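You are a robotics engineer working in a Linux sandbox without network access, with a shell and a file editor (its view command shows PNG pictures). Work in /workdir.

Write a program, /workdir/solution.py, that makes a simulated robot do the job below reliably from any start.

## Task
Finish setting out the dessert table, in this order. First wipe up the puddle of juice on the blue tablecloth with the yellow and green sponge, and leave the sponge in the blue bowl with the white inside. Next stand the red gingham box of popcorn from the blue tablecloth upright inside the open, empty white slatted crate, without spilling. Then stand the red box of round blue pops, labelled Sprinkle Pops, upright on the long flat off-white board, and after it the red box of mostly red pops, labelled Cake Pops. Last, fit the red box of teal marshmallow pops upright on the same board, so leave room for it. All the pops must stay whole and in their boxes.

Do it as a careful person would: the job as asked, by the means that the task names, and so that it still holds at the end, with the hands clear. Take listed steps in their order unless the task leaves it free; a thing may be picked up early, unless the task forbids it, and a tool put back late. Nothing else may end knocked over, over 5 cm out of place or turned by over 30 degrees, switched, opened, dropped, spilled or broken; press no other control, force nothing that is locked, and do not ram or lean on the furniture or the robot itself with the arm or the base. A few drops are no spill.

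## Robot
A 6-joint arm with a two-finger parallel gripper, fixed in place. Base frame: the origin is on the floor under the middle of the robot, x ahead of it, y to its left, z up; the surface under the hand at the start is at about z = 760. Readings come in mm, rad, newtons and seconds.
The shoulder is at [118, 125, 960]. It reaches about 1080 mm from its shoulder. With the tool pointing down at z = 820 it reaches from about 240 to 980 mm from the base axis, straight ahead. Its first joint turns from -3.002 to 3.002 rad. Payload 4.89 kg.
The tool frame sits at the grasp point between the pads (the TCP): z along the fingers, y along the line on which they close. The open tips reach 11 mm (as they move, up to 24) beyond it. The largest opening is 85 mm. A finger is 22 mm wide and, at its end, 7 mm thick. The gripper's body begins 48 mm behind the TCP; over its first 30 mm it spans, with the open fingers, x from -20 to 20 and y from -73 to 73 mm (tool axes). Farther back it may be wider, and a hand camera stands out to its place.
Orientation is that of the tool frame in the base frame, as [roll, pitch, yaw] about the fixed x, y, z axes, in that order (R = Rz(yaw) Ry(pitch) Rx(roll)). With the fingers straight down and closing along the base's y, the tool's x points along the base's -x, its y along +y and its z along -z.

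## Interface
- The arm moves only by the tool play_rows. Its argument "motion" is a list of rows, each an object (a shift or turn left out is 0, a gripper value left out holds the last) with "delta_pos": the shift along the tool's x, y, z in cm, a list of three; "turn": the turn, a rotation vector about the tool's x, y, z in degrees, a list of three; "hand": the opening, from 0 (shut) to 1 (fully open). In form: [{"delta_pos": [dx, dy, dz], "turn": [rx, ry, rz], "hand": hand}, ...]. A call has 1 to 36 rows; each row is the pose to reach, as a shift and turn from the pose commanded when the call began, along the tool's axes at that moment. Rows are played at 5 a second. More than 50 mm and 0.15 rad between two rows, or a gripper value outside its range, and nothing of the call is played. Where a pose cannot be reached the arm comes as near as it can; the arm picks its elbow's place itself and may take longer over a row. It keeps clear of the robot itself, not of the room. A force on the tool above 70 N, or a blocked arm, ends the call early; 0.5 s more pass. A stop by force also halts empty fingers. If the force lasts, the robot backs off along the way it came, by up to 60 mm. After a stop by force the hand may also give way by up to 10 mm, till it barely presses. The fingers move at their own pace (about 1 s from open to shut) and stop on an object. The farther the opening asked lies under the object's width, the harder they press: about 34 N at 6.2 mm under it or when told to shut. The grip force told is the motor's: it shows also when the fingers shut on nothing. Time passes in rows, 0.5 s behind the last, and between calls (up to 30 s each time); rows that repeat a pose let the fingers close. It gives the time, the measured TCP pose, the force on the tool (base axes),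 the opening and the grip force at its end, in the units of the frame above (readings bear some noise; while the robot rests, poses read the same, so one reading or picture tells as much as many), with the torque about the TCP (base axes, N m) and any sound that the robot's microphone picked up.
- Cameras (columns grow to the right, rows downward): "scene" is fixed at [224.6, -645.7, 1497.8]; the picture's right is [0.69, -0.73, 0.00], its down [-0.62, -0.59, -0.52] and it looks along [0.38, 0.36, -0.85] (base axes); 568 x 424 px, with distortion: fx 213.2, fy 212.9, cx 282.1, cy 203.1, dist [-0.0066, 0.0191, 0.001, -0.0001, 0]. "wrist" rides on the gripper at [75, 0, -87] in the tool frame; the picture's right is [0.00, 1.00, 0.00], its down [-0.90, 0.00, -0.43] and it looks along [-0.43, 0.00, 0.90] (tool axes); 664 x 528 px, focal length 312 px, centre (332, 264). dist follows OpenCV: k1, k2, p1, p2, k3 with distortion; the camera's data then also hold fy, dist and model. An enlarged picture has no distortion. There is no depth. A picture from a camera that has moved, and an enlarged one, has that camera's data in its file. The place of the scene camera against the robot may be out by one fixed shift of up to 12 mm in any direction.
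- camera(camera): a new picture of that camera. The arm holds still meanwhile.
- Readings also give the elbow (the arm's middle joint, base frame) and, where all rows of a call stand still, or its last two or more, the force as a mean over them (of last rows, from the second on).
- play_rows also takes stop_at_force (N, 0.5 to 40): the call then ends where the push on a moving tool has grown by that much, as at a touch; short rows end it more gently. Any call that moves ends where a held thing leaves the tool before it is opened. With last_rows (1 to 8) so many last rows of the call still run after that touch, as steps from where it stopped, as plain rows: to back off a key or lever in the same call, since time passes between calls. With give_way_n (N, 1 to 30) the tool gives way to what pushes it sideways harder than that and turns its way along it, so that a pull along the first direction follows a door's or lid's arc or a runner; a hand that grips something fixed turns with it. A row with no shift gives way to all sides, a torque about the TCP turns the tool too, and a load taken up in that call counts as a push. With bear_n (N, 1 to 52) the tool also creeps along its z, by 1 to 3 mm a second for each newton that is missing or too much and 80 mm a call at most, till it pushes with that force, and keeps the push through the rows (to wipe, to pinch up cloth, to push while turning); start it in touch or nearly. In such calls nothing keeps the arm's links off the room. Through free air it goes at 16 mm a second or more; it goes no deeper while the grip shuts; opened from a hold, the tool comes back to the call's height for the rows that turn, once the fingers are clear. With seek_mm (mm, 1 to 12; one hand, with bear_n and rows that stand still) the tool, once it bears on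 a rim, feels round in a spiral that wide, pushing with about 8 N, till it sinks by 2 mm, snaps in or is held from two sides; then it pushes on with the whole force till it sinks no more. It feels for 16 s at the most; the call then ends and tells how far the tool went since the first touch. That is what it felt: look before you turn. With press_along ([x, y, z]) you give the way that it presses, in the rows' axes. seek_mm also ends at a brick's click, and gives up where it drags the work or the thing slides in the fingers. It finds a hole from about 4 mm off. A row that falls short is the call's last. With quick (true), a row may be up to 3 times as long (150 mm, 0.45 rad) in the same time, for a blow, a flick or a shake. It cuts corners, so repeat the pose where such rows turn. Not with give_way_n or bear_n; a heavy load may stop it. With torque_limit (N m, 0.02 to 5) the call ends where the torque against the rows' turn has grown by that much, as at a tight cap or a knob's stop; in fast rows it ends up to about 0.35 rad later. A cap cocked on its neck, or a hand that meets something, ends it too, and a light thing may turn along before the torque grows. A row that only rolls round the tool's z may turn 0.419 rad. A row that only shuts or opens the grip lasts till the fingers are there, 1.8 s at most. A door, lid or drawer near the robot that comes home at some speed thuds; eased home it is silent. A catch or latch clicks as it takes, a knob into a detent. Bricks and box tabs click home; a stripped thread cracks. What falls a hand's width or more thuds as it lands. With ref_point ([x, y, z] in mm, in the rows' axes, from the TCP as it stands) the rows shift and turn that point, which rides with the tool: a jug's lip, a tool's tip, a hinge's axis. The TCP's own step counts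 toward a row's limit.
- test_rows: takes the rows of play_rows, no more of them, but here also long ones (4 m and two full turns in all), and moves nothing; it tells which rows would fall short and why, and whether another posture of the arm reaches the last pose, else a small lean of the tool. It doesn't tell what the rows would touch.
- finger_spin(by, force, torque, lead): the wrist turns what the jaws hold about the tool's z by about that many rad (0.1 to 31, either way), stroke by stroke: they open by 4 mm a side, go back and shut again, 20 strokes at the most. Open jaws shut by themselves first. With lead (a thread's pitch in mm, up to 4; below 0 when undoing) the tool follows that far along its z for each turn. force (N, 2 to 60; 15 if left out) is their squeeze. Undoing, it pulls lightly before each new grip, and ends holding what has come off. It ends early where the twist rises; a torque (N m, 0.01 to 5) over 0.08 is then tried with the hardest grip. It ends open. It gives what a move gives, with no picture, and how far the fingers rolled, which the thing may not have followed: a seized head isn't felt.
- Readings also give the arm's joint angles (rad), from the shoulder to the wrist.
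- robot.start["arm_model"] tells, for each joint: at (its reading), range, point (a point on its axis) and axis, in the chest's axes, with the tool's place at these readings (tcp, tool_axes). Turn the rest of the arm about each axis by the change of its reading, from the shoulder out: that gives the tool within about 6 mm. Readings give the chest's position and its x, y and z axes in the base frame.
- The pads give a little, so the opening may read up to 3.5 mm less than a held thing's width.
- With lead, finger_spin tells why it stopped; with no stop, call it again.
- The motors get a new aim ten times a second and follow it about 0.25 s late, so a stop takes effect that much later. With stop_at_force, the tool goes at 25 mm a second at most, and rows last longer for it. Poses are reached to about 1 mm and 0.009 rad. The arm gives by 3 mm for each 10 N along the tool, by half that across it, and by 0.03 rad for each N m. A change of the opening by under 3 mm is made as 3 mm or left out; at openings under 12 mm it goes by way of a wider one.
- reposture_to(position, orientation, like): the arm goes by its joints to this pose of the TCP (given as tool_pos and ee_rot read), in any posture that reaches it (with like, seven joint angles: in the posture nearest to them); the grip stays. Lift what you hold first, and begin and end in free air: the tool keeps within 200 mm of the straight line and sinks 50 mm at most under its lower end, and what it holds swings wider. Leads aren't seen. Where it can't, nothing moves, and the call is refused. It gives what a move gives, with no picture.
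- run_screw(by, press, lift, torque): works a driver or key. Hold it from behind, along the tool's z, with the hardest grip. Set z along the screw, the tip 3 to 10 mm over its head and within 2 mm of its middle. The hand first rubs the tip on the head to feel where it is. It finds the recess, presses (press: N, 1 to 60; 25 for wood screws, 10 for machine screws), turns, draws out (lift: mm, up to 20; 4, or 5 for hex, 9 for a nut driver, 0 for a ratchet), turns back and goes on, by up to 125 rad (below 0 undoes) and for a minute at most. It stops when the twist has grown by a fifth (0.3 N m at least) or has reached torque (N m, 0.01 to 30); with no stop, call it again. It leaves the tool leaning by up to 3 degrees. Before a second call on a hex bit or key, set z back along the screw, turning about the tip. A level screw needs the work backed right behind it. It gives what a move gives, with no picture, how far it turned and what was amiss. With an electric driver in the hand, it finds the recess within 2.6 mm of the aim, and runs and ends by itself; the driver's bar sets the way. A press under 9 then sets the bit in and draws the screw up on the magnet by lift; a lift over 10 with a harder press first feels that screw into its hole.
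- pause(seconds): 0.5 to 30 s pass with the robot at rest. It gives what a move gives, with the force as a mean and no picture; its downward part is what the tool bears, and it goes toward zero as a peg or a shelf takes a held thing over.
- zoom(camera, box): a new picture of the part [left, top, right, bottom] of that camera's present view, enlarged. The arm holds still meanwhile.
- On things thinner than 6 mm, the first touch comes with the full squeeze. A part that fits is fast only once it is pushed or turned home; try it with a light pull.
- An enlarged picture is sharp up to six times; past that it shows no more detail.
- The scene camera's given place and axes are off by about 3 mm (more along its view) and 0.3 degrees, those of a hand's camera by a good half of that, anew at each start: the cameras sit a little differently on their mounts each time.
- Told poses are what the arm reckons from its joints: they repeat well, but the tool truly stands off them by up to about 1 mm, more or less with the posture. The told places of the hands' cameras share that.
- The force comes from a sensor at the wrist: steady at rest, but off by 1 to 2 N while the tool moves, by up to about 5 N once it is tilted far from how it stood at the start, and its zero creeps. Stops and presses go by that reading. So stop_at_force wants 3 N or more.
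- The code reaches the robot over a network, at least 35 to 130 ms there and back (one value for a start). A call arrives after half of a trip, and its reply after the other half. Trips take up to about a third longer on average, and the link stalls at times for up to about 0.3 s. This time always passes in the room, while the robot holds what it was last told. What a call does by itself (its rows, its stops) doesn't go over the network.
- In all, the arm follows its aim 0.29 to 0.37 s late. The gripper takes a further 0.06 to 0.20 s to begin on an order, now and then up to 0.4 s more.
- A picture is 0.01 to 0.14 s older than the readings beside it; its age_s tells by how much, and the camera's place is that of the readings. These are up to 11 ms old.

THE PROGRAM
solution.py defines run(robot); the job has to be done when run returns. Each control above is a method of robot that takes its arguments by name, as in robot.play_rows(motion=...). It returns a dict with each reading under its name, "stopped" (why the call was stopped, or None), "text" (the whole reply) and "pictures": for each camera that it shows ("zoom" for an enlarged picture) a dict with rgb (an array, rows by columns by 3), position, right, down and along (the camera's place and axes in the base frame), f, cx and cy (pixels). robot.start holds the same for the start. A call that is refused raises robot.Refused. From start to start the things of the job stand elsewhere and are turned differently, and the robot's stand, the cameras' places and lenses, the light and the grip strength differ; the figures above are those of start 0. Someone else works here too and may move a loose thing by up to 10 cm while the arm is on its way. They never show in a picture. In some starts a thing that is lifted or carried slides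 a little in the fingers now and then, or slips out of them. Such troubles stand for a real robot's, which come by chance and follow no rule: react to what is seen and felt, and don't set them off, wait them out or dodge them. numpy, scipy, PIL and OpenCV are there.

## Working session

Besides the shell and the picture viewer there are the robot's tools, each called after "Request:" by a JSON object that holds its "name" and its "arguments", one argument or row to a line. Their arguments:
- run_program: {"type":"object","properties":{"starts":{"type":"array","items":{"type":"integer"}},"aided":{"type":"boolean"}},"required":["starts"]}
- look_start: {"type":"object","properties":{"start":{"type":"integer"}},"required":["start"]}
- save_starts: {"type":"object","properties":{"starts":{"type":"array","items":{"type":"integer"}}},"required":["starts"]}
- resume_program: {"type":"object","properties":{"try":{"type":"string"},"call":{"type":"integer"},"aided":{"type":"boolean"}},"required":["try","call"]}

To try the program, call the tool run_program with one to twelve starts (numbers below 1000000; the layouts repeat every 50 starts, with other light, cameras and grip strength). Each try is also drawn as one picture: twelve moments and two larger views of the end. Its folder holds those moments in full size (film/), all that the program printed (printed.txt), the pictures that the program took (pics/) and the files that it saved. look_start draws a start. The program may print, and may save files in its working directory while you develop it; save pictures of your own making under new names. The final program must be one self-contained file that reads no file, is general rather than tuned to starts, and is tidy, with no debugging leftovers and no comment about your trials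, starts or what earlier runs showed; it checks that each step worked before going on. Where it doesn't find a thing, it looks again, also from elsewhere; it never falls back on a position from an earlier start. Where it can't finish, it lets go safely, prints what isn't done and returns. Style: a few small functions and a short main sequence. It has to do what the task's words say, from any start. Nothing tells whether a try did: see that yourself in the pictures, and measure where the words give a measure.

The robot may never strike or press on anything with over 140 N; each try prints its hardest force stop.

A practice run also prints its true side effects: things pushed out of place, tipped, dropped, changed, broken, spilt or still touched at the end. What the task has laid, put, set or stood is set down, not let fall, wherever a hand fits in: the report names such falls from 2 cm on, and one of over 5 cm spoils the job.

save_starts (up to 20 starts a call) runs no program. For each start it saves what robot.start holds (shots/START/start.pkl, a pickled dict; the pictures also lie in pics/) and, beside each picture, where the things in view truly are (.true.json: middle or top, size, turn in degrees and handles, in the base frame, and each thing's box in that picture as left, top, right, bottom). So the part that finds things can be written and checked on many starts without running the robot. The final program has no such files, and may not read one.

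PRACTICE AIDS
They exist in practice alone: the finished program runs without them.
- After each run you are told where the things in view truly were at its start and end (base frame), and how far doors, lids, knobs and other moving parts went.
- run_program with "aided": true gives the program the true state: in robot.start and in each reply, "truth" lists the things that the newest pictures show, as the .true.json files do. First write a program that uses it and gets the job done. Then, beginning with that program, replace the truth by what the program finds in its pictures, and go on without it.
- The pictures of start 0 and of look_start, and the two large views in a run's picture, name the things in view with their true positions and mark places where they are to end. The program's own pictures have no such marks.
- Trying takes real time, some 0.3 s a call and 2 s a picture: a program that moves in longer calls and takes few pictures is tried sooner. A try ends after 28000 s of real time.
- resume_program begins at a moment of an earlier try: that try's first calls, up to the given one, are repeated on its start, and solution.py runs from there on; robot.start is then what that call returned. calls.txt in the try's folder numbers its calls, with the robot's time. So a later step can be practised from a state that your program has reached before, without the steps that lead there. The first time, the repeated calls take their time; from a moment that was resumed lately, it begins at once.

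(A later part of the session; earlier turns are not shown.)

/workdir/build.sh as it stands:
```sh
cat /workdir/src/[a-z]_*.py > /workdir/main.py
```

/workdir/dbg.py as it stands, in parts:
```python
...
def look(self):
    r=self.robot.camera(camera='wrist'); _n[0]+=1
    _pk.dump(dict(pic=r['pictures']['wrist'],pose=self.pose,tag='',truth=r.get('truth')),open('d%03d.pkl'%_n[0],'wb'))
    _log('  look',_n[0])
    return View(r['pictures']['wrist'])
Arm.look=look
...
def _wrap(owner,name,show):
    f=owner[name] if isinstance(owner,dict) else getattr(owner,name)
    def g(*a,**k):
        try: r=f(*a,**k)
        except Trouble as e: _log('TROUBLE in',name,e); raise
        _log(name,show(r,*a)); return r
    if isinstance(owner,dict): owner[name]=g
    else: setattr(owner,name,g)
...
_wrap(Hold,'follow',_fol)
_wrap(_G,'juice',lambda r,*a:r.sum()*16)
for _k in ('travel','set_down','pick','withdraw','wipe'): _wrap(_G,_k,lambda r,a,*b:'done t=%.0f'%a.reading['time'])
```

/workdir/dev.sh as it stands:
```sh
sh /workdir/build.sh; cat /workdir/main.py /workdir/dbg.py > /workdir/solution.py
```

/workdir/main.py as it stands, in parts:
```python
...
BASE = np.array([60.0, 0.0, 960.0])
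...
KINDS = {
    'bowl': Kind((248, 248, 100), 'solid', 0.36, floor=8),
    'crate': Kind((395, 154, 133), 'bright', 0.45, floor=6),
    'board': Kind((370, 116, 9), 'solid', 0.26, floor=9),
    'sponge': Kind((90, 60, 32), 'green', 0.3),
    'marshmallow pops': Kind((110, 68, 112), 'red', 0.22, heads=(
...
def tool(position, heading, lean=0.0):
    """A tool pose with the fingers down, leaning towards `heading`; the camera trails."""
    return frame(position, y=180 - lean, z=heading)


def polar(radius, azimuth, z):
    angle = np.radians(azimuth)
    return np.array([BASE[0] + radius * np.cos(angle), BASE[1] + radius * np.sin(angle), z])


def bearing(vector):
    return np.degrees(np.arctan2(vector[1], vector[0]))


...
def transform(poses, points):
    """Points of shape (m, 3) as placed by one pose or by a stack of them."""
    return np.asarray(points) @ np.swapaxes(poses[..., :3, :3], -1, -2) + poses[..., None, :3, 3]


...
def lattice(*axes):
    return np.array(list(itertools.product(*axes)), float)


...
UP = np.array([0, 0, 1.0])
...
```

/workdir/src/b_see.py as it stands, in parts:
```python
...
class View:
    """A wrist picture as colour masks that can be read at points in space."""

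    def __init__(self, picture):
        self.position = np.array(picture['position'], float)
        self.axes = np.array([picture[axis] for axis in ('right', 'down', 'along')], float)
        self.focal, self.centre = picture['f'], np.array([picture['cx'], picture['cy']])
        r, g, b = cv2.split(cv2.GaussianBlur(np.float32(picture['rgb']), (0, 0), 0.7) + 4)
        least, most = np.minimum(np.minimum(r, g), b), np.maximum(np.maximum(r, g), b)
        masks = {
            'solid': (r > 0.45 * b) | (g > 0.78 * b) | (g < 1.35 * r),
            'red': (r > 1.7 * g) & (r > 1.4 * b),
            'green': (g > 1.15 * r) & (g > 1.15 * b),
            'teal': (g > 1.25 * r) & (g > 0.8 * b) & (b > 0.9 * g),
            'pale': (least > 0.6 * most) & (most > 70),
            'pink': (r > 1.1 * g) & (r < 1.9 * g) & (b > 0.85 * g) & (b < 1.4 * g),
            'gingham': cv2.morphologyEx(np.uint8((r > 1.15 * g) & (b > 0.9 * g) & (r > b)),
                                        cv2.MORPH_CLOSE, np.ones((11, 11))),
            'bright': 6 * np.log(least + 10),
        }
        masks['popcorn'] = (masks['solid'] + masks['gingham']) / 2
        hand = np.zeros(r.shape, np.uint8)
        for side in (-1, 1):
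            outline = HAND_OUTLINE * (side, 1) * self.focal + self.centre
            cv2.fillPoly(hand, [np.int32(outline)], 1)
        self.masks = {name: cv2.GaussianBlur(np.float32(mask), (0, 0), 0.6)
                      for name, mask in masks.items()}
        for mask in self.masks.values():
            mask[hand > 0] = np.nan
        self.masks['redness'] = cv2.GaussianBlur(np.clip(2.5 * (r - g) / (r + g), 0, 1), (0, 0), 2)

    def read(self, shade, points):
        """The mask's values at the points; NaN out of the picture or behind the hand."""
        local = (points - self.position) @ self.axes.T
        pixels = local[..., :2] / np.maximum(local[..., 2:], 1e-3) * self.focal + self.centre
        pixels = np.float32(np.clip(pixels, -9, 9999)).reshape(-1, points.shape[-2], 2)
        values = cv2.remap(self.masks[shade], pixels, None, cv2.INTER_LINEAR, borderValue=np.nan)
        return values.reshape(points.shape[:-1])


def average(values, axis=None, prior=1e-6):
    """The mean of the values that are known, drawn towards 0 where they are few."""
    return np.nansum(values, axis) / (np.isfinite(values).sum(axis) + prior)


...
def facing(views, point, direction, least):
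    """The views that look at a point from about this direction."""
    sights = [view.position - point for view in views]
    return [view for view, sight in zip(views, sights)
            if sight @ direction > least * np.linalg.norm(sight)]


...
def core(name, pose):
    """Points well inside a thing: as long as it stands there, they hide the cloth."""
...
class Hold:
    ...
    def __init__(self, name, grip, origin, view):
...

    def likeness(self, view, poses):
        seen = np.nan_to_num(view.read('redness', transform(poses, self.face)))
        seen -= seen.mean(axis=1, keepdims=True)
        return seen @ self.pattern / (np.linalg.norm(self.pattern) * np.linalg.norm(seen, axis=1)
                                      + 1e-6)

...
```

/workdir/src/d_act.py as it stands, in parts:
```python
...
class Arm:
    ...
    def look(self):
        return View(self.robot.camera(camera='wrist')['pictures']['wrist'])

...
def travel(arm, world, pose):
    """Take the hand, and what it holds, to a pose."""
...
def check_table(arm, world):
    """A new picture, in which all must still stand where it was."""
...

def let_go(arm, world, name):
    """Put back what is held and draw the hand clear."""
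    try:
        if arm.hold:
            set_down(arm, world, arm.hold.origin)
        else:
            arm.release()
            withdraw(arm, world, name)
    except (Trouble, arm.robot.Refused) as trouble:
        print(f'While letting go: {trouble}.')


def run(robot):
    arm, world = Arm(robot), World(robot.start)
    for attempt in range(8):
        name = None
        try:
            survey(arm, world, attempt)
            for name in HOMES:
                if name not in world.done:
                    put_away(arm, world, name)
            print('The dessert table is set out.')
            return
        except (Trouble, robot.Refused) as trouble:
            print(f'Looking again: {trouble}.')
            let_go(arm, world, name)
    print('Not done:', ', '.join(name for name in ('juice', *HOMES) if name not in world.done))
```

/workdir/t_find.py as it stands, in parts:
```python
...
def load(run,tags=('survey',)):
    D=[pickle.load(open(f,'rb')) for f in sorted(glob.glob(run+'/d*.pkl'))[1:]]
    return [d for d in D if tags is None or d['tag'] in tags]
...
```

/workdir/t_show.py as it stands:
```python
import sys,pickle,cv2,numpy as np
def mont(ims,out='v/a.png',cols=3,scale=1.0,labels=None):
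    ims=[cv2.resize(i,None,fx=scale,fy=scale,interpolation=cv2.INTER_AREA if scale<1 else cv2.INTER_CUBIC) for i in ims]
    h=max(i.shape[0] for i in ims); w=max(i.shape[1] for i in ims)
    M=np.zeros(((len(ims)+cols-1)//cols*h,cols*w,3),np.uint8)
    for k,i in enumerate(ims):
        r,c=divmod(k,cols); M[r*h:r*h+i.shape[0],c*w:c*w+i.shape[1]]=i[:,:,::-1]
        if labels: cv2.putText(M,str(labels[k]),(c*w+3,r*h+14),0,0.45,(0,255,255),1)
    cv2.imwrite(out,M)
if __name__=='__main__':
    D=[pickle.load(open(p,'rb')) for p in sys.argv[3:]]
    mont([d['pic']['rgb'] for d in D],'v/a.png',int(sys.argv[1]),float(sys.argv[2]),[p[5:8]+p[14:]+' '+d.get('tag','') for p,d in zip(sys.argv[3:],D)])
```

```bash
cd /workdir; cut -c1-190 runs/015_start105/log.txt | grep -v '^  look' | head -150
```

```text
travel done t=2
travel done t=6
travel done t=9
travel done t=11
travel done t=14
travel done t=20
travel done t=23
travel done t=26
travel done t=28
juice 7952
update bowl(648 83 760 0.0) crat(613 -795 760 23.8) boar(875 -479 760 45.2) spon(262 -353 760 113.8) mars(440 -368 760 44.7) cake(742 -206 760 44.2) spri(650 -368 760 42.9) popc(109 -440 760
plan sponge lean 0 x 0 spot (648 83 768 -30.0) access 57 29
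travel done t=58
sight sponge(262 -353 760 113.8) close (261 -353 760 113.8) 0.66
sight sponge(262 -353 760 113.8) close (262 -352 760 113.0) 0.78
sight sponge(262 -353 760 113.8) close (261 -352 760 113.0) 0.84
   play 13 None {'stop_at_force': 7} [ 262.5 -352.7  789.9] F [ 0.3 -0.3 -0.2] w 85.2 0.0 
   play 1 43.0 {} [ 262.5 -353.1  791.9] F [-0.1  0.4  4.9] w 45.6 7.7 
pick done t=67
travel done t=79
   play 15 None {'stop_at_force': 4.5} [482.3 -75.5 794.3] F [ 0.1 -0.6  2.7] w 45.2 6.5 stopped in row 11: the force on the tool changed by as much as was ask
   play 18 None {'bear_n': 6} [483.5 -76.3 790.3] F [ 4.6 -2.7  5.2] w 45.2 7.8 
   play 21 None {'bear_n': 6} [ 461.8 -110.   790.3] F [ 4.3 -2.5  4.7] w 45.2 7.1 
travel done t=96
juice 0
wipe done t=96
follow 0.0 total x0.0 z0.0 tilt -0.0 like 0.26
follow 0.0 total x0.0 z0.0 tilt -0.0 like -0.07
   play 26 None {'stop_at_force': 4.5} [648.1  83.7 928. ] F [ 0.1 -0.3 -0.3] w 44.8 6.0 
   play 26 None {'stop_at_force': 4.5} [648.   84.  809.6] F [ 0.  -0.1  0. ] w 44.8 6.5 
   play 14 None {'stop_at_force': 4.5} [647.6  83.6 801.8] F [ 0.1 -0.1  2.3] w 45.2 7.0 stopped in row 9: the force on the tool changed by as much as was aske
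follow 0.0 total x0.0 z0.0 tilt -0.0 like -0.04
   play 1 85.0 {} [647.8  83.7 800.9] F [-0.4 -0.1 -0.4] w 85.2 0.0 
withdraw done t=123
set_down done t=123
confirm sponge(648 85 768 -29.2) 0.63
plan popcorn lean 25 x -5 spot (613 -795 766 -66.2) access 29 43
travel done t=140
sight popcorn(110 -439 760 119.2) close (111 -437 760 118.1) 0.43
sight popcorn(111 -438 760 118.5) close (109 -433 760 118.1) 0.44
sight popcorn(111 -438 760 119.2) close (108 -432 760 117.8) 0.46
   play 14 None {'stop_at_force': 7} [ 112.7 -441.8  906.5] F [ 0.2 -0.4  0. ] w 85.2 0.0 
   play 1 60.0 {} [ 112.7 -441.9  906.5] F [ 0.3 -0.5  0.5] w 61.2 1.7 
   play 1 56.95 {} [ 112.7 -441.9  906.7] F [ 0.4 -0.8  0.6] w 60.4 9.4 
   play 1 53.9 {} [ 112.7 -442.   906.8] F [ 0.3 -0.9  0.4] w 60.0 15.6 
   play 1 50.85 {} [ 112.7 -442.   906.9] F [ 0.4 -0.7  0.5] w 59.6 28.1 
pick done t=153
follow 2.1 total x0.2 z0.3 tilt -0.3 like 0.98
follow 0.0 total x0.2 z0.3 tilt -0.3 like 0.27
   play 31 None {'stop_at_force': 4.5} [ 611.9 -791.1  923.4] F [ 0.2 -0.1 -0.6] w 59.6 28.2 
   play 15 None {'stop_at_force': 4.5} [ 611.9 -790.2  913.1] F [ 0.5 -0.6 -0.3] w 59.6 28.5 stopped in row 10: the force on the tool changed by as much as was ask
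follow 0.0 total x0.2 z0.3 tilt -0.3 like 0.34
   play 1 85.0 {} [ 611.8 -790.2  913.2] F [ 0.3 -0.3 -0.8] w 85.2 0.1 
withdraw done t=183
set_down done t=183
confirm popcorn(613 -795 766 -66.2) 0.50
plan sprinkle pops lean 45 x -32 spot (791 -563 769 -44.8) access 29 24
travel done t=189
sight sprinkle pops(652 -367 760 46.5) close (655 -368 760 43.2) 0.67
sight sprinkle pops(652 -367 760 46.5) close (655 -367 760 44.3) 0.79
sight sprinkle pops(654 -366 760 45.4) close (655 -367 760 44.3) 0.83
   play 14 None {'stop_at_force': 7} [ 631.1 -388.9  857.2] F [-1.4 -0.3 -0.7] w 85.2 0.0 
   play 1 67.0 {} [ 630.8 -389.1  857.4] F [-2.3 -0.3 -0.3] w 69.6 5.6 
   play 1 63.95 {} [ 631.5 -389.3  857.6] F [-2.4 -0.2 -0.6] w 69.2 14.9 
   play 1 60.9 {} [ 631.4 -389.3  857.6] F [-2.   0.6  1.4] w 68.8 22.3 
pick done t=201
follow 0.0 total x-0.0 z0.0 tilt 0.0 like 0.98
follow 0.0 total x-0.0 z0.0 tilt 0.0 like 0.95
   play 14 None {'stop_at_force': 4.5} [ 769.2 -541.4  876.5] F [ 0.   0.8 -3.4] w 68.4 22.0 
   play 14 None {'stop_at_force': 4.5} [ 769.  -540.7  866.9] F [ 0.1  0.2 -2.7] w 68.4 21.6 stopped in row 9: the force on the tool changed by as much as was aske
follow 2.1 total x0.1 z-0.9 tilt 0.3 like 0.96
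   play 1 85.0 {} [ 769.  -540.8  867.1] F [ 0.   0.2 -1. ] w 85.2 0.1 
withdraw done t=221
set_down done t=221
confirm sprinkle pops(793 -564 769 -44.8) 0.73
plan cake pops lean 50 x -34 spot (958 -395 769 -44.8) access 23 44
travel done t=227
sight cake pops(743 -206 760 45.3) close (748 -205 760 42.8) 0.69
sight cake pops(743 -206 760 45.3) close (746 -203 760 45.6) 0.81
sight cake pops(744 -205 760 45.3) close (746 -204 760 44.6) 0.85
   play 14 None {'stop_at_force': 7} [ 720.3 -229.7  857. ] F [-0.9  0.5 -1. ] w 85.2 0.0 
   play 1 67.0 {} [ 720.2 -229.6  857.1] F [-1.3  0.4 -0.6] w 69.2 5.9 
   play 1 63.95 {} [ 720.1 -229.7  857.3] F [-1.  -0.4 -0.7] w 68.8 14.8 
   play 1 60.9 {} [ 720.  -229.8  857.4] F [-0.9  0.1 -0.9] w 68.4 22.3 
pick done t=239
follow 0.0 total x0.0 z0.0 tilt 0.0 like 0.99
follow 0.5 total x-0.3 z-0.3 tilt 0.0 like 0.97
   play 13 None {'stop_at_force': 4.5} [ 932.8 -371.8  877.3] F [-0.3  0.5 -3.4] w 68.0 22.2 
   play 15 None {'stop_at_force': 4.5} [ 933.3 -371.7  866.9] F [ 0.3  0.4 -0.5] w 68.4 22.3 stopped in row 10: the force on the tool changed by as much as was ask
follow 0.0 total x-0.3 z-0.3 tilt 0.0 like 0.97
   play 1 85.0 {} [ 933.3 -371.7  866.9] F [ 0.   0.5 -0.8] w 85.2 0.0 
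withdraw done t=260
set_down done t=260
confirm cake pops(960 -399 769 -43.7) 0.68
plan marshmallow pops lean 70 x -34 spot (875 -479 769 -44.8) access 26 19
travel done t=265
sight marshmallow pops(440 -368 760 45.4) close (445 -367 760 42.3) 0.69
sight marshmallow pops(440 -368 760 45.4) close (444 -366 760 44.0) 0.80
sight marshmallow pops(440 -369 760 45.4) close (444 -367 760 43.0) 0.85
   play 13 None {'stop_at_force': 7} [ 416.1 -393.3  856.8] F [-1.3  0.2 -1.9] w 85.2 0.1 
   play 1 67.0 {} [ 415.9 -393.3  856.9] F [-2.1  0.7 -1.5] w 69.2 5.3 
   play 1 63.95 {} [ 415.8 -393.4  857. ] F [-2.1  0.2 -1.3] w 68.4 15.2 
   play 1 60.9 {} [ 415.7 -393.5  857.1] F [-1.6  0.1 -1.1] w 68.0 22.1 
pick done t=278
follow 0.0 total x0.0 z0.0 tilt -0.0 like 0.98
follow 4.2 total x-0.7 z-0.6 tilt 0.7 like 0.94
   play 23 None {'stop_at_force': 4.5} [ 851.2 -455.6  979.6] F [-0.2  0.3 -4.1] w 68.0 21.8 
   play 23 None {'stop_at_force': 4.5} [ 850.3 -454.8  877.2] F [ 0.   0.2 -3.7] w 68.0 22.5 
   play 14 None {'stop_at_force': 4.5} [ 850.4 -455.1  866.7] F [ 0.4  0.1 -1.5] w 68.0 22.0 stopped in row 9: the force on the tool changed by as much as was aske
follow 0.0 total x-0.7 z-0.6 tilt 0.7 like 0.88
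   play 1 85.0 {} [ 850.4 -455.1  866.7] F [ 0.3  0.1 -1.6] w 85.2 0.0 
withdraw done t=307
set_down done t=307
confirm marshmallow pops(879 -485 769 -43.4) 0.68
```

View /workdir/runs/015_start105/film.png

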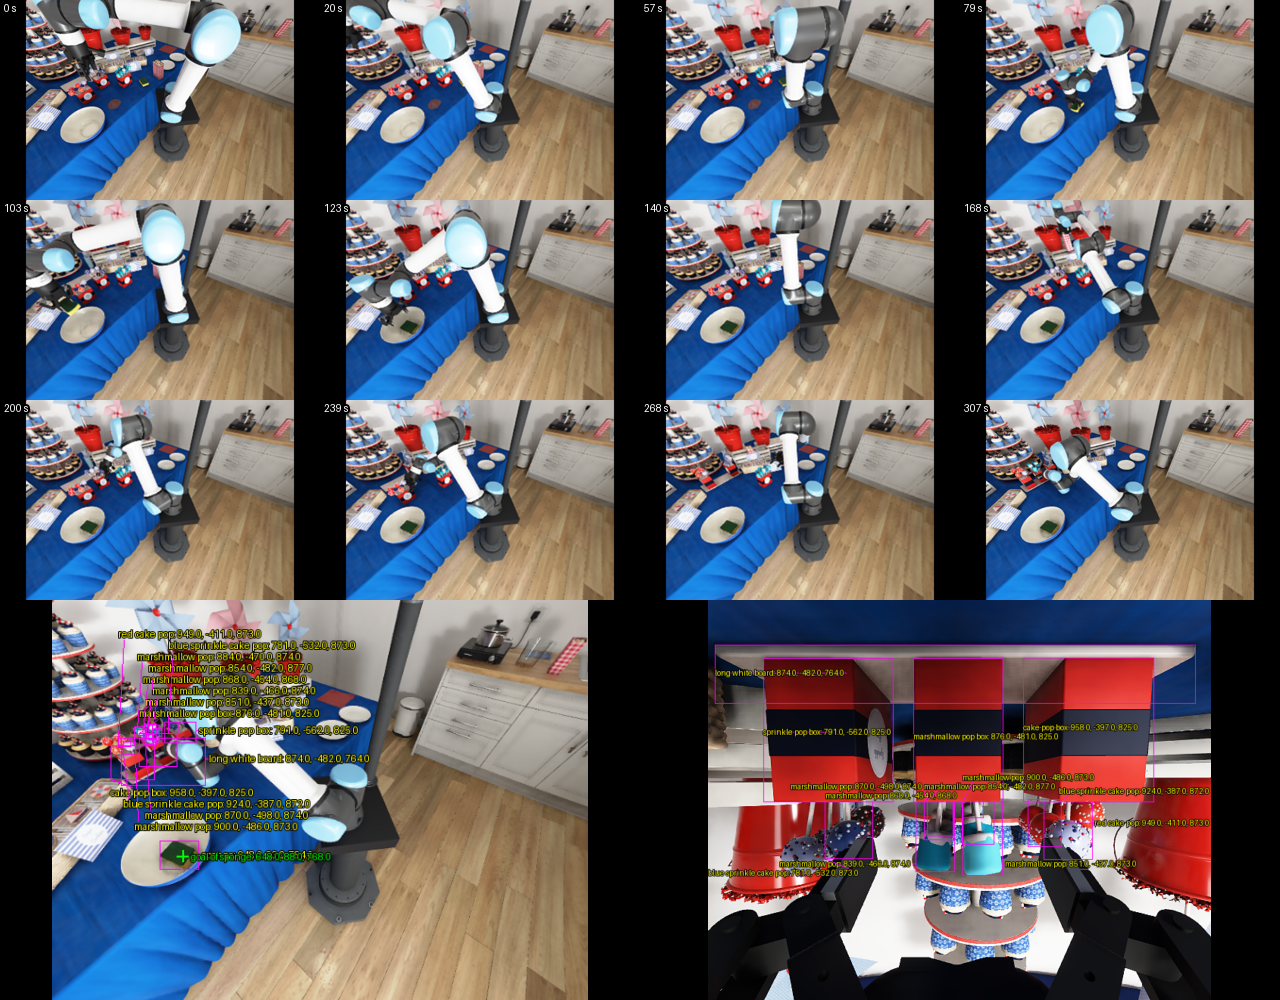

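```bash
cd /workdir; grep -B1 -E '^(juice|confirm|follow)' runs/015_start105/log.txt | grep -v '^--' | tr '\n' ';' | sed 's/total[^;]*//g' | cut -c1-1200; python t_show.py 3 0.75 runs/015_start105/d0{14,15,19,24,25,27}.pkl
```

```text
  look 9;juice 7952;  look 15;juice 0;  look 16;follow 0.0 ;  look 17;follow 0.0 ;  look 18;follow 0.0 ;  look 19;confirm sponge(648 85 768 -29.2) 0.63;  look 24;follow 2.1 ;  look 25;follow 0.0 ;  look 26;follow 0.0 ;  look 27;confirm popcorn(613 -795 766 -66.2) 0.50;  look 32;follow 0.0 ;  look 33;follow 0.0 ;  look 34;follow 2.1 ;  look 35;confirm sprinkle pops(793 -564 769 -44.8) 0.73;  look 40;follow 0.0 ;  look 41;follow 0.5 ;  look 42;follow 0.0 ;  look 43;confirm cake pops(960 -399 769 -43.7) 0.68;  look 48;follow 0.0 ;  look 49;follow 4.2 ;  look 50;follow 0.0 ;  look 51;confirm marshmallow pops(879 -485 769 -43.4) 0.68;
```

View /workdir/v/a.png

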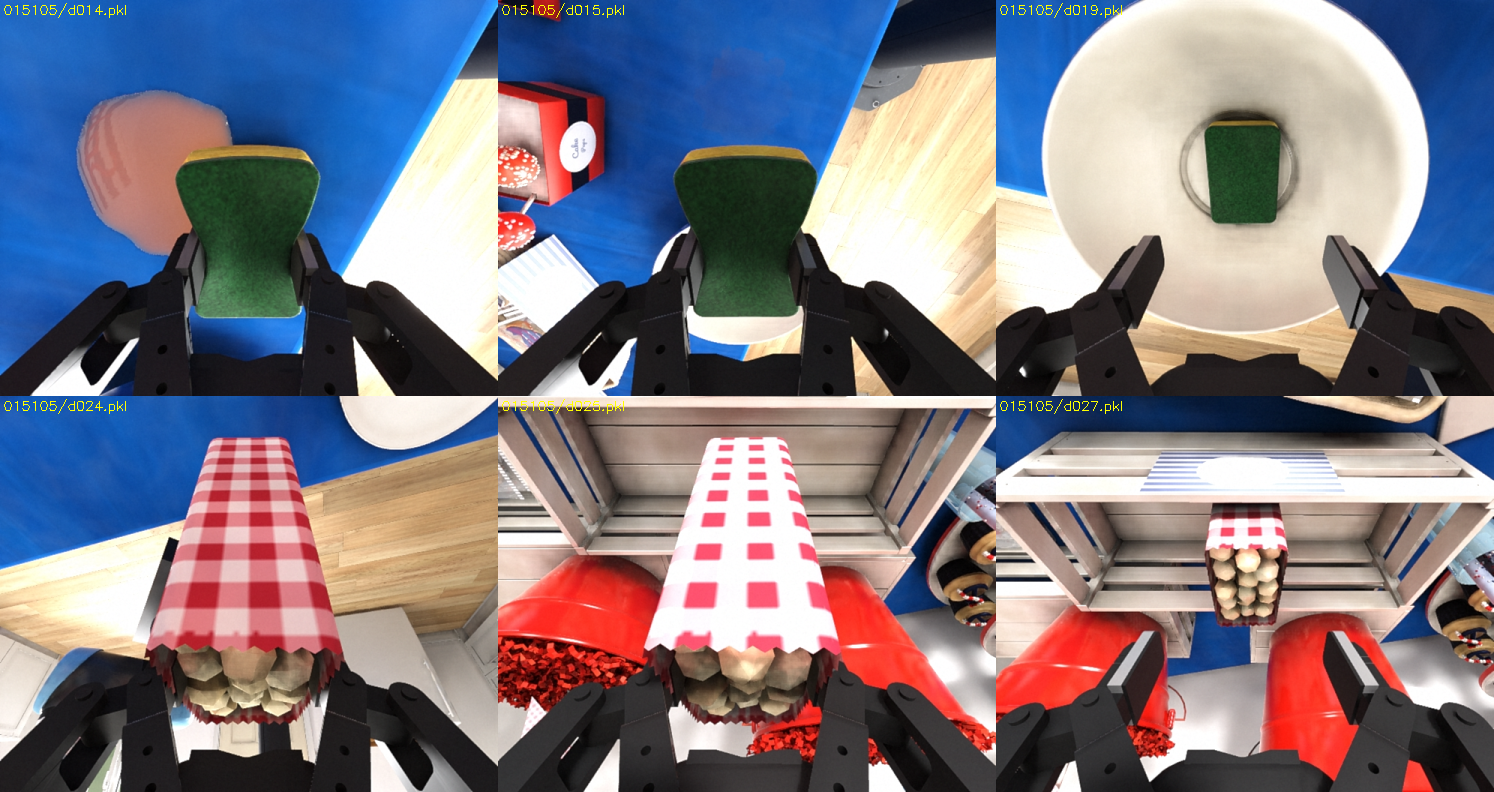

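```bash
cd /workdir; python - <<'E'
p='src/b_see.py'; s=open(p).read()
s=s.replace('''    def __init__(self, picture):
        self.position''','''    def __init__(self, picture, load=None):
        self.position''')
s=s.replace('''            cv2.fillPoly(hand, [np.int32(outline)], 1)
''','''            cv2.fillPoly(hand, [np.int32(outline)], 1)
        if load is not None:
            cv2.fillConvexPoly(hand, cv2.convexHull(np.int32(self.pixels(load))), 1)
''')
s=s.replace('''    def read(self, shade, points):
        """The mask's values at the points; NaN out of the picture or behind the hand."""
        local = (points - self.position) @ self.axes.T
        pixels = local[..., :2] / np.maximum(local[..., 2:], 1e-3) * self.focal + self.centre
        pixels = np.float32(np.clip(pixels, -9, 9999)).reshape(-1, points.shape[-2], 2)
''','''    def pixels(self, points):
        local = (points - self.position) @ self.axes.T
        pixels = local[..., :2] / np.maximum(local[..., 2:], 1e-3) * self.focal + self.centre
        return np.where(local[..., 2:] > 0, np.clip(pixels, -9999, 9999), -9999)

    def read(self, shade, points):
        """The mask's values at the points; NaN out of the picture or behind hand and load."""
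        pixels = np.float32(self.pixels(points)).reshape(-1, points.shape[-2], 2)
''')
s=s.replace('''    def likeness(self, view, poses):''','''    def corners(self, hand):
        length, width, height = KINDS[self.name].size
        return transform(hand @ np.linalg.inv(self.grip), lattice(
            (-length / 2 - 4, length / 2 + 4), (-width / 2 - 4, width / 2 + 4), (-4, height + 4)))

    def likeness(self, view, poses):''')
open(p,'w').write(s)
p='src/d_act.py'; s=open(p).read()
s=s.replace('''        return View(self.robot.camera(camera='wrist')['pictures']['wrist'])''','''        picture = self.robot.camera(camera='wrist')['pictures']['wrist']
        return View(picture, self.hold.corners(self.pose) if self.hold else None)''')
s=s.replace('''def let_go(arm''','''def stand_back(arm, world):
    """Raise the hand high over the board and the crate, and see that all is still in place."""
    ahead = bearing((world.things['board'] + world.things['crate'])[:3, 3] / 2 - BASE)
    travel(arm, world, tool(polar(780, ahead, 1200), ahead + 190, -28))
    check_table(arm, world)


def let_go(arm''')
s=s.replace('''            print('The dessert table is set out.')''','''            stand_back(arm, world)
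            print('The dessert table is set out.')''')
open(p,'w').write(s)
s=open('dbg.py').read()
s=s.replace("return View(r['pictures']['wrist'])","return View(r['pictures']['wrist'],self.hold.corners(self.pose) if self.hold else None)")
s=s.replace("_wrap(_G,'juice'","""def _mv(r,w,views):
    return ' '.join('%s %.2f/%d'%(n[:3],average(s,prior=4),np.isfinite(s).sum()) for n,p in w.things.items() for s in [[1-v.read('solid',core(n,p)) for v in facing(views,core(n,p)[-1],UP,0.6)]] if average(s,prior=4)>0.04)
_wrap(World,'moved',_mv)
_wrap(_G,'juice'""")
open('dbg.py','w').write(s)
E
sh dev.sh
```

```text
(no output)
```

Request:
{"name": "run_program", "arguments": {
  "starts": [100,103,104,106,68,27]
}}

```text
start 100: the program ran to its end; ended at 632 s after 299 calls; force stops 0; side effects: mallow box tipped; mallow pop tipped; mallow pop tipped; mallow pop tipped; mallow pop tipped; mallow pop tipped; picture: runs/016_start100/film.png
truly, at the start (base frame, mm): sponge middle [208.0, -293.0, 776.0]; gingham popcorn box middle [46.0, -457.0, 842.0], turned -52.0 degrees; right popcorn crate top [577.0, -832.0, 766.0], turned -157.0 degrees; sprinkle pop box middle [615.0, -403.0, 816.0], turned -135.0 degrees; long white board middle [839.0, -517.0, 764.0], turned -135.0 degrees; cake pop box middle [707.0, -240.0, 816.0], turned -135.0 degrees; marshmallow pop box middle [403.0, -403.0, 816.0], turned -135.0 degrees; marshmallow pop middle [407.0, -378.0, 864.0], turned -135.0 degrees; marshmallow pop middle [391.0, -395.0, 865.0], turned -135.0 degrees; marshmallow pop middle [420.0, -408.0, 866.0], turned -135.0 degrees; marshmallow pop middle [404.0, -425.0, 868.0], turned -135.0 degrees; marshmallow pop middle [436.0, -392.0, 862.0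], turned -134.0 degrees; marshmallow pop middle [425.0, -362.0, 859.0], turned -136.0 degrees; marshmallow pop middle [388.0, -440.0, 865.0], turned -136.0 degrees; marshmallow pop middle [376.0, -411.0, 859.0], turned -134.0 degrees; marshmallow pop middle [359.0, -428.0, 864.0], turned -134.0 degrees
truly, at the end (base frame, mm): sponge middle [784.0, 235.0, 784.0]; gingham popcorn box middle [490.0, -861.0, 848.0], turned 114.0 degrees; right popcorn crate top [577.0, -832.0, 766.0], turned -157.0 degrees; sprinkle pop box middle [760.0, -601.0, 825.0], turned 134.0 degrees; long white board middle [839.0, -517.0, 764.0], turned -135.0 degrees; cake pop box middle [926.0, -434.0, 825.0], turned 136.0 degrees; marshmallow pop box middle [426.0, -504.0, 795.0], turned -50.0 degrees
truly, parts that move: right medium pinwheel vanes turns from 0 (shut) to 360 (open) degrees: 0 at the start, 0 to 0 on the way, 0 at the end; right large pinwheel vanes turns from 0 (shut) to 360 (open) degrees: -0 at the start, -0 to -0 on the way, -0 at the end
Looking again: the marshmallow pops slipped out of the fingers.
Looking again: the arm did not get through (fell short).
While letting go: the arm did not get through (fell short).
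Looking again: the arm did not get through (fell short).
While letting go: the arm did not get through (fell short).
Looking again: the arm did not get through (fell short).
While letting go: the arm did not get through (fell short).
Looking again: the arm did not get through (fell short).
While letting go: the arm did not get through (fell short).
Looking again: the arm did not get through (fell short).
While letting go: the arm did not get through (fell short).
Looking again: the arm did not get through (fell short).
While letting go: the arm did not get through (fell short).
Looking again: the arm did not get through (fell short).
While letting go: the arm did not get through (fell short).
Not done: marshmallow pops

start 103: the program ran to its end; ended at 335 s after 144 calls; force stops 0; side effects: none; picture: runs/016_start103/film.png
truly, at the start (base frame, mm): sponge middle [385.0, -204.0, 776.0]; spare bowl top [699.0, 116.0, 768.0], turned 44.0 degrees; gingham popcorn box middle [211.0, -300.0, 842.0], turned -38.0 degrees; sprinkle pop box middle [651.0, -368.0, 816.0], turned -135.0 degrees; long white board middle [874.0, -482.0, 764.0], turned -135.0 degrees; cake pop box middle [743.0, -205.0, 816.0], turned -135.0 degrees; marshmallow pop box middle [438.0, -368.0, 816.0], turned -135.0 degrees; red cake pop middle [736.0, -192.0, 855.0], turned -135.0 degrees; red cake pop middle [765.0, -162.0, 861.0], turned -136.0 degrees; blue sprinkle cake pop middle [732.0, -239.0, 863.0], turned -136.0 degrees; red cake pop middle [757.0, -214.0, 864.0], turned -135.0 degrees; red cake pop middle [782.0, -188.0, 862.0], turned -134.0 degrees; marshmallow pop middle [460.0, -327.0, 859.0], turned -136.0 degrees; marshmallow pop middle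 [443.0, -343.0, 864.0], turned -135.0 degrees; marshmallow pop middle [471.0, -356.0, 862.0], turned -134.0 degrees; chocolate cake pop middle [644.0, -354.0, 860.0], turned -135.0 degrees
truly, at the end (base frame, mm): sponge middle [699.0, 113.0, 784.0]; spare bowl top [699.0, 116.0, 768.0], turned 44.0 degrees; gingham popcorn box middle [530.0, -831.0, 848.0], turned 114.0 degrees; right popcorn crate top [612.0, -797.0, 766.0], turned -157.0 degrees; sprinkle pop box middle [789.0, -563.0, 825.0], turned 134.0 degrees; long white board middle [874.0, -482.0, 764.0], turned -135.0 degrees; cake pop box middle [956.0, -397.0, 825.0], turned 134.0 degrees; marshmallow pop box middle [874.0, -480.0, 825.0], turned 135.0 degrees; blue sprinkle cake pop middle [761.0, -567.0, 882.0], turned 134.0 degrees; blue sprinkle cake pop middle [783.0, -589.0, 883.0], turned 135.0 degrees; blue sprinkle cake pop middle [780.0, -533.0, 873.0], turned 136.0 degrees; blue sprinkle cake pop middle [804.0, -611.0, 884.0], turned 136.0 degrees; chocolate cake pop middle [803.0, -557.0, 869.0], turned 134.0 degrees; marshmallow pop middle [837.0, -465.0, 874.0], turned 134.0 degrees; marshmallow pop middle [853.0, -481.0, 877.0], turned 135.0 degrees; marshmallow pop middle [869.0, -497.0, 874.0], turned 135.0 degrees
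truly, parts that move: right large pinwheel vanes turns from 0 (shut) to 360 (open) degrees: -0 at the start, -0 to -0 on the way, -0 at the end; right medium pinwheel vanes turns from 0 (shut) to 360 (open) degrees: 0 at the start, 0 to 0 on the way, 0 at the end; right small pinwheel vanes turns from 0 (shut) to 360 (open) degrees: 0 at the start, 0 to 0 on the way, 0 at the end
The dessert table is set out.

start 104: the program ran to its end; ended at 1302 s after 483 calls; force stops 0; side effects: none; picture: runs/016_start104/film.png
truly, at the start (base frame, mm): sponge middle [415.0, -238.0, 776.0]; spare bowl top [721.0, 28.0, 768.0], turned -135.0 degrees; gingham popcorn box middle [290.0, -342.0, 842.0], turned -123.0 degrees; sprinkle pop box middle [651.0, -438.0, 816.0], turned -135.0 degrees; long white board middle [874.0, -553.0, 764.0], turned -135.0 degrees; cake pop box middle [743.0, -276.0, 816.0], turned -135.0 degrees; marshmallow pop box middle [439.0, -438.0, 816.0], turned -135.0 degrees; marshmallow pop middle [460.0, -397.0, 859.0], turned -136.0 degrees; marshmallow pop middle [443.0, -414.0, 864.0], turned -135.0 degrees; marshmallow pop middle [472.0, -427.0, 862.0], turned -134.0 degrees; marshmallow pop middle [455.0, -444.0, 866.0], turned -135.0 degrees; marshmallow pop middle [426.0, -430.0, 865.0], turned -135.0 degrees; marshmallow pop middle [439.0, -460.0, 868.0], turned -135.0 degrees; blue sprinkle cake pop middle [621.0, -448.0, 864.0], turned -134.0 degrees; marshmallow pop middle [411.0, -446.0, 859.0], turned -134.0 degrees; chocolate cake pop middle [644.0, -425.0, 860.0], turned -135.0 degrees
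truly, at the end (base frame, mm): sponge middle [719.0, 27.0, 784.0]; spare bowl top [721.0, 28.0, 768.0], turned -135.0 degrees; gingham popcorn box middle [290.0, -342.0, 842.0], turned -123.0 degrees; right popcorn crate top [612.0, -868.0, 766.0], turned -157.0 degrees; sprinkle pop box middle [651.0, -438.0, 816.0], turned -135.0 degrees; long white board middle [874.0, -553.0, 764.0], turned -135.0 degrees; cake pop box middle [743.0, -276.0, 816.0], turned -135.0 degrees; marshmallow pop box middle [439.0, -438.0, 816.0], turned -135.0 degrees
truly, parts that move: right medium pinwheel vanes turns from 0 (shut) to 360 (open) degrees: 0 at the start, 0 to 0 on the way, 0 at the end
Looking again: not found: crate.
Looking again: not found: crate.
Looking again: not found: crate.
Looking again: not found: crate.
Looking again: not found: crate.
Looking again: not found: crate.
Looking again: not found: crate.
Looking again: not found: crate.
Not done: popcorn, sprinkle pops, cake pops, marshmallow pops

start 106: the program ran to its end; ended at 317 s after 137 calls; force stops 0; side effects: none; picture: runs/016_start106/film.png
truly, at the start (base frame, mm): sponge middle [407.0, -337.0, 776.0]; spare bowl top [686.0, -7.0, 768.0], turned -135.0 degrees; gingham popcorn box middle [286.0, -472.0, 842.0], turned -139.0 degrees; sprinkle pop box middle [615.0, -474.0, 816.0], turned -135.0 degrees; long white board middle [839.0, -588.0, 764.0], turned -135.0 degrees; cake pop box middle [707.0, -311.0, 816.0], turned -135.0 degrees; marshmallow pop box middle [403.0, -474.0, 816.0], turned -135.0 degrees; marshmallow pop middle [358.0, -498.0, 864.0], turned -134.0 degrees; marshmallow pop middle [391.0, -465.0, 865.0], turned -135.0 degrees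; marshmallow pop middle [376.0, -481.0, 859.0], turned -134.0 degrees; marshmallow pop middle [407.0, -449.0, 864.0], turned -135.0 degrees; marshmallow pop middle [404.0, -495.0, 868.0], turned -135.0 degrees; marshmallow pop middle [388.0, -511.0, 865.0], turned -136.0 degrees; marshmallow pop middle [420.0, -479.0, 866.0], turned -135.0 degrees; marshmallow pop middle [425.0, -433.0, 859.0], turned -136.0 degrees; marshmallow pop middle [436.0, -462.0, 862.0], turned -134.0 degrees
truly, at the end (base frame, mm): sponge middle [681.0, -2.0, 785.0]; spare bowl top [686.0, -7.0, 768.0], turned -135.0 degrees; gingham popcorn box middle [490.0, -932.0, 848.0], turned 114.0 degrees; right popcorn crate top [576.0, -903.0, 766.0], turned -157.0 degrees; sprinkle pop box middle [759.0, -675.0, 825.0], turned 135.0 degrees; long white board middle [839.0, -588.0, 764.0], turned -135.0 degrees; cake pop box middle [928.0, -510.0, 825.0], turned 134.0 degrees; marshmallow pop box middle [840.0, -590.0, 825.0], turned 135.0 degrees; blue sprinkle cake pop middle [731.0, -679.0, 882.0], turned 134.0 degrees; blue sprinkle cake pop middle [750.0, -645.0, 873.0], turned 138.0 degrees; blue sprinkle cake pop middle [753.0, -701.0, 883.0], turned 135.0 degrees; marshmallow pop middle [803.0, -575.0, 874.0], turned 137.0 degrees; marshmallow pop middle [819.0, -591.0, 877.0], turned 138.0 degrees; chocolate cake pop middle [772.0, -668.0, 869.0], turned 135.0 degrees; blue sprinkle cake pop middle [774.0, -723.0, 884.0], turned 137.0 degrees; marshmallow pop middle [815.0, -546.0, 873.0], turned 123.0 degrees
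truly, parts that move: right medium pinwheel vanes turns from 0 (shut) to 360 (open) degrees: 0 at the start, 0 to 0 on the way, 0 at the end
The dessert table is set out.

start 68: the program ran to its end; ended at 313 s after 143 calls; force stops 0; side effects: none; picture: runs/016_start68/film.png
truly, at the start (base frame, mm): sponge middle [453.0, 60.0, 776.0]; spare bowl top [422.0, 647.0, 768.0], turned -88.0 degrees; gingham popcorn box middle [342.0, -260.0, 842.0], turned 74.0 degrees; sprinkle pop box middle [720.0, 200.0, 816.0], turned -90.0 degrees; long white board middle [959.0, 277.0, 764.0], turned -90.0 degrees; cake pop box middle [670.0, 380.0, 816.0], turned -90.0 degrees; marshmallow pop box middle [570.0, 50.0, 816.0], turned -90.0 degrees; marshmallow pop middle [585.0, 13.0, 865.0], turned -91.0 degrees; marshmallow pop middle [556.0, 1.0, 864.0], turned -89.0 degrees; marshmallow pop middle [586.0, 35.0, 868.0], turned -90.0 degrees; marshmallow pop middle [556.0, 25.0, 859.0], turned -89.0 degrees; marshmallow pop middle [556.0, 47.0, 865.0], turned -90.0 degrees; marshmallow pop middle [586.0, 58.0, 866.0], turned -90.0 degrees; marshmallow pop middle [556.0, 70.0, 864.0], turned -90.0 degrees; marshmallow pop middle [585.0, 81.0, 862.0], turned -89.0 degrees; marshmallow pop middle [556.0, 94.0, 859.0], turned -91.0 degrees
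truly, at the end (base frame, mm): sponge middle [424.0, 647.0, 784.0]; spare bowl top [422.0, 647.0, 768.0], turned -88.0 degrees; gingham popcorn box middle [997.0, -130.0, 848.0], turned -21.0 degrees; sprinkle pop box middle [961.0, 162.0, 825.0], turned 180.0 degrees; long white board middle [959.0, 277.0, 764.0], turned -90.0 degrees; cake pop box middle [959.0, 398.0, 825.0], turned -180.0 degrees; marshmallow pop box middle [957.0, 280.0, 825.0], turned -180.0 degrees; blue sprinkle cake pop middle [944.0, 139.0, 882.0], turned 179.0 degrees; blue sprinkle cake pop middle [976.0, 139.0, 883.0], turned -180.0 degrees; blue sprinkle cake pop middle [933.0, 177.0, 873.0], turned -178.0 degrees; blue sprinkle cake pop middle [1006.0, 139.0, 884.0], turned -179.0 degrees; chocolate cake pop middle [966.0, 176.0, 869.0], turned 180.0 degrees; marshmallow pop middle [920.0, 265.0, 874.0], turned -180.0 degrees; marshmallow pop middle [942.0, 264.0, 877.0], turned -178.0 degrees; marshmallow pop middle [965.0, 264.0, 874.0], turned -178.0 degrees; marshmallow pop middle [908.0, 294.0, 873.0], turned 172.0 degrees
truly, parts that move: right medium pinwheel vanes turns from 0 (shut) to 360 (open) degrees: 0 at the start, 0 to 0 on the way, 0 at the end; right large pinwheel vanes turns from 0 (shut) to 360 (open) degrees: -0 at the start, -0 to -0 on the way, -0 at the end; right small pinwheel vanes turns from 0 (shut) to 360 (open) degrees: 0 at the start, 0 to 0 on the way, 0 at the end
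The dessert table is set out.

start 27: the program ran to its end; ended at 527 s after 234 calls; force stops 0; side effects: none; picture: runs/016_start27/film.png
truly, at the start (base frame, mm): sponge middle [470.0, -336.0, 776.0]; spare bowl top [651.0, 28.0, 768.0], turned -135.0 degrees; gingham popcorn box middle [84.0, -455.0, 842.0], turned -100.0 degrees; sprinkle pop box middle [580.0, -438.0, 816.0], turned -135.0 degrees; long white board middle [803.0, -553.0, 764.0], turned -135.0 degrees; cake pop box middle [672.0, -276.0, 816.0], turned -135.0 degrees; marshmallow pop box middle [368.0, -438.0, 816.0], turned -135.0 degrees; marshmallow pop middle [389.0, -397.0, 859.0], turned -136.0 degrees; marshmallow pop middle [372.0, -414.0, 864.0], turned -135.0 degrees; marshmallow pop middle [401.0, -427.0, 862.0], turned -134.0 degrees; marshmallow pop middle [385.0, -444.0, 866.0], turned -135.0 degrees; chocolate cake pop middle [573.0, -425.0, 860.0], turned -135.0 degrees; blue sprinkle cake pop middle [661.0, -310.0, 863.0], turned -136.0 degrees; marshmallow pop middle [356.0, -430.0, 865.0], turned -135.0 degrees; blue sprinkle cake pop middle [550.0, -448.0, 864.0], turned -134.0 degrees; red cake pop middle [665.0, -263.0, 855.0], turned -135.0 degrees
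truly, at the end (base frame, mm): sponge middle [647.0, 26.0, 784.0]; spare bowl top [650.0, 28.0, 768.0], turned -135.0 degrees; gingham popcorn box middle [541.0, -864.0, 848.0], turned -66.0 degrees; sprinkle pop box middle [720.0, -636.0, 825.0], turned 136.0 degrees; long white board middle [803.0, -553.0, 764.0], turned -135.0 degrees; cake pop box middle [889.0, -471.0, 825.0], turned 134.0 degrees; marshmallow pop box middle [800.0, -551.0, 825.0], turned 136.0 degrees; blue sprinkle cake pop middle [691.0, -640.0, 882.0], turned 135.0 degrees; blue sprinkle cake pop middle [714.0, -663.0, 883.0], turned 135.0 degrees; blue sprinkle cake pop middle [710.0, -606.0, 873.0], turned 136.0 degrees; blue sprinkle cake pop middle [736.0, -684.0, 884.0], turned 137.0 degrees; marshmallow pop middle [763.0, -537.0, 874.0], turned 137.0 degrees; chocolate cake pop middle [733.0, -629.0, 869.0], turned 137.0 degrees; marshmallow pop middle [779.0, -553.0, 877.0], turned 138.0 degrees; marshmallow pop middle [775.0, -507.0, 872.0], turned 117.0 degrees; marshmallow pop middle [795.0, -568.0, 874.0], turned 137.0 degrees
truly, parts that move: right medium pinwheel vanes turns from 0 (shut) to 360 (open) degrees: 0 at the start, 0 to 0 on the way, 0 at the end
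Looking again: the sponge would not go down on its spot.
Looking again: the popcorn slipped out of the fingers.
The dessert table is set out.
```

```bash
cd /workdir; awk '/plan marsh/{f=1} f' runs/016_start100/log.txt | grep -v "travel done" | cut -c1-170 | head -40; grep -n "" runs/016_start100/calls.txt | sed -n '128,150p' | cut -c1-200
```

```text
plan marshmallow pops lean 70 x -34 spot (842 -516 769 -44.8) access 20 18
  look 44
moved 
sight marshmallow pops(403 -400 760 44.0) close (403 -404 760 42.6) 0.71
  look 45
moved 
sight marshmallow pops(403 -402 760 45.1) close (402 -402 760 45.4) 0.81
  look 46
moved 
sight marshmallow pops(402 -402 760 45.1) close (402 -403 760 45.4) 0.85
   play 13 None {'stop_at_force': 7} [ 378.2 -426.5  857.3] F [ 1.6 -0.1 -0.1] w 84.8 0.1 
   play 1 67.0 {} [ 378.1 -426.7  857.4] F [1.8 0.6 4.1] w 69.2 5.8 
   play 1 63.95 {} [ 378.  -426.9  857.5] F [1.7 0.6 3.9] w 68.9 12.6 
   play 1 60.9 {} [ 377.9 -427.   857.5] F [1.5 0.2 5. ] w 68.4 18.4 
  look 47
pick done t=291
   play 17 None {} [ 378.2 -427.   997. ] F [1.4 0.2 0.1] w 61.6 0.1 stopped in row 11: the held thing left the tool; the commanded pose is
TROUBLE in set_down the marshmallow pops slipped out of the fingers
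   play 1 85.0 {} [ 378.3 -427.   997.1] F [ 1.6 -0.1 -0.2] w 85.3 0.1 
withdraw done t=298
  look 48
  look 49
  look 50
  look 51
  look 52
  look 53
  look 54
  look 55
  look 56
moved 
juice 0
update bowl(785 235 760 0.0) crat(575 -832 760 23.7) boar(842 -516 760 45.2) spon(787 236 768 -29.2) popc(492 -868 766 -66.3) spri(758 -598 769 -45.5) cake(925 -429 769 -
  look 57
TROUBLE in travel the arm did not get through (fell short)
   play 1 85.0 {} [ 129.1 -421.4 1220.5] F [ 0.1  0.  -0.1] w 85.3 0.0 
TROUBLE in withdraw the arm did not get through (fell short)
  look 58
TROUBLE in travel the arm did not get through (fell short)
   play 1 85.0 {} [ 127.7 -423.8 1220.1] F [ 0.5 -0.1 -0.2] w 85.3 0.0 
TROUBLE in withdraw the arm did not get through (fell short)
128:128 290.6 s camera
129:129 293.5 s play_rows
130:130 295.1 s play_rows
131:131 297.6 s play_rows
132:132 301.8 s play_rows
133:133 301.9 s camera
134:134 305.5 s play_rows
135:135 305.6 s camera
136:136 307.8 s play_rows
137:137 307.9 s camera
138:138 310.2 s play_rows
139:139 310.3 s camera
140:140 312.5 s play_rows
141:141 312.6 s camera
142:142 319.2 s play_rows
143:143 319.2 s camera
144:144 321.6 s play_rows
145:145 321.7 s camera
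146:146 324.1 s play_rows
147:147 324.2 s camera
148:148 326.6 s play_rows
149:149 326.7 s camera
150:150 334.4 s play_rows
```

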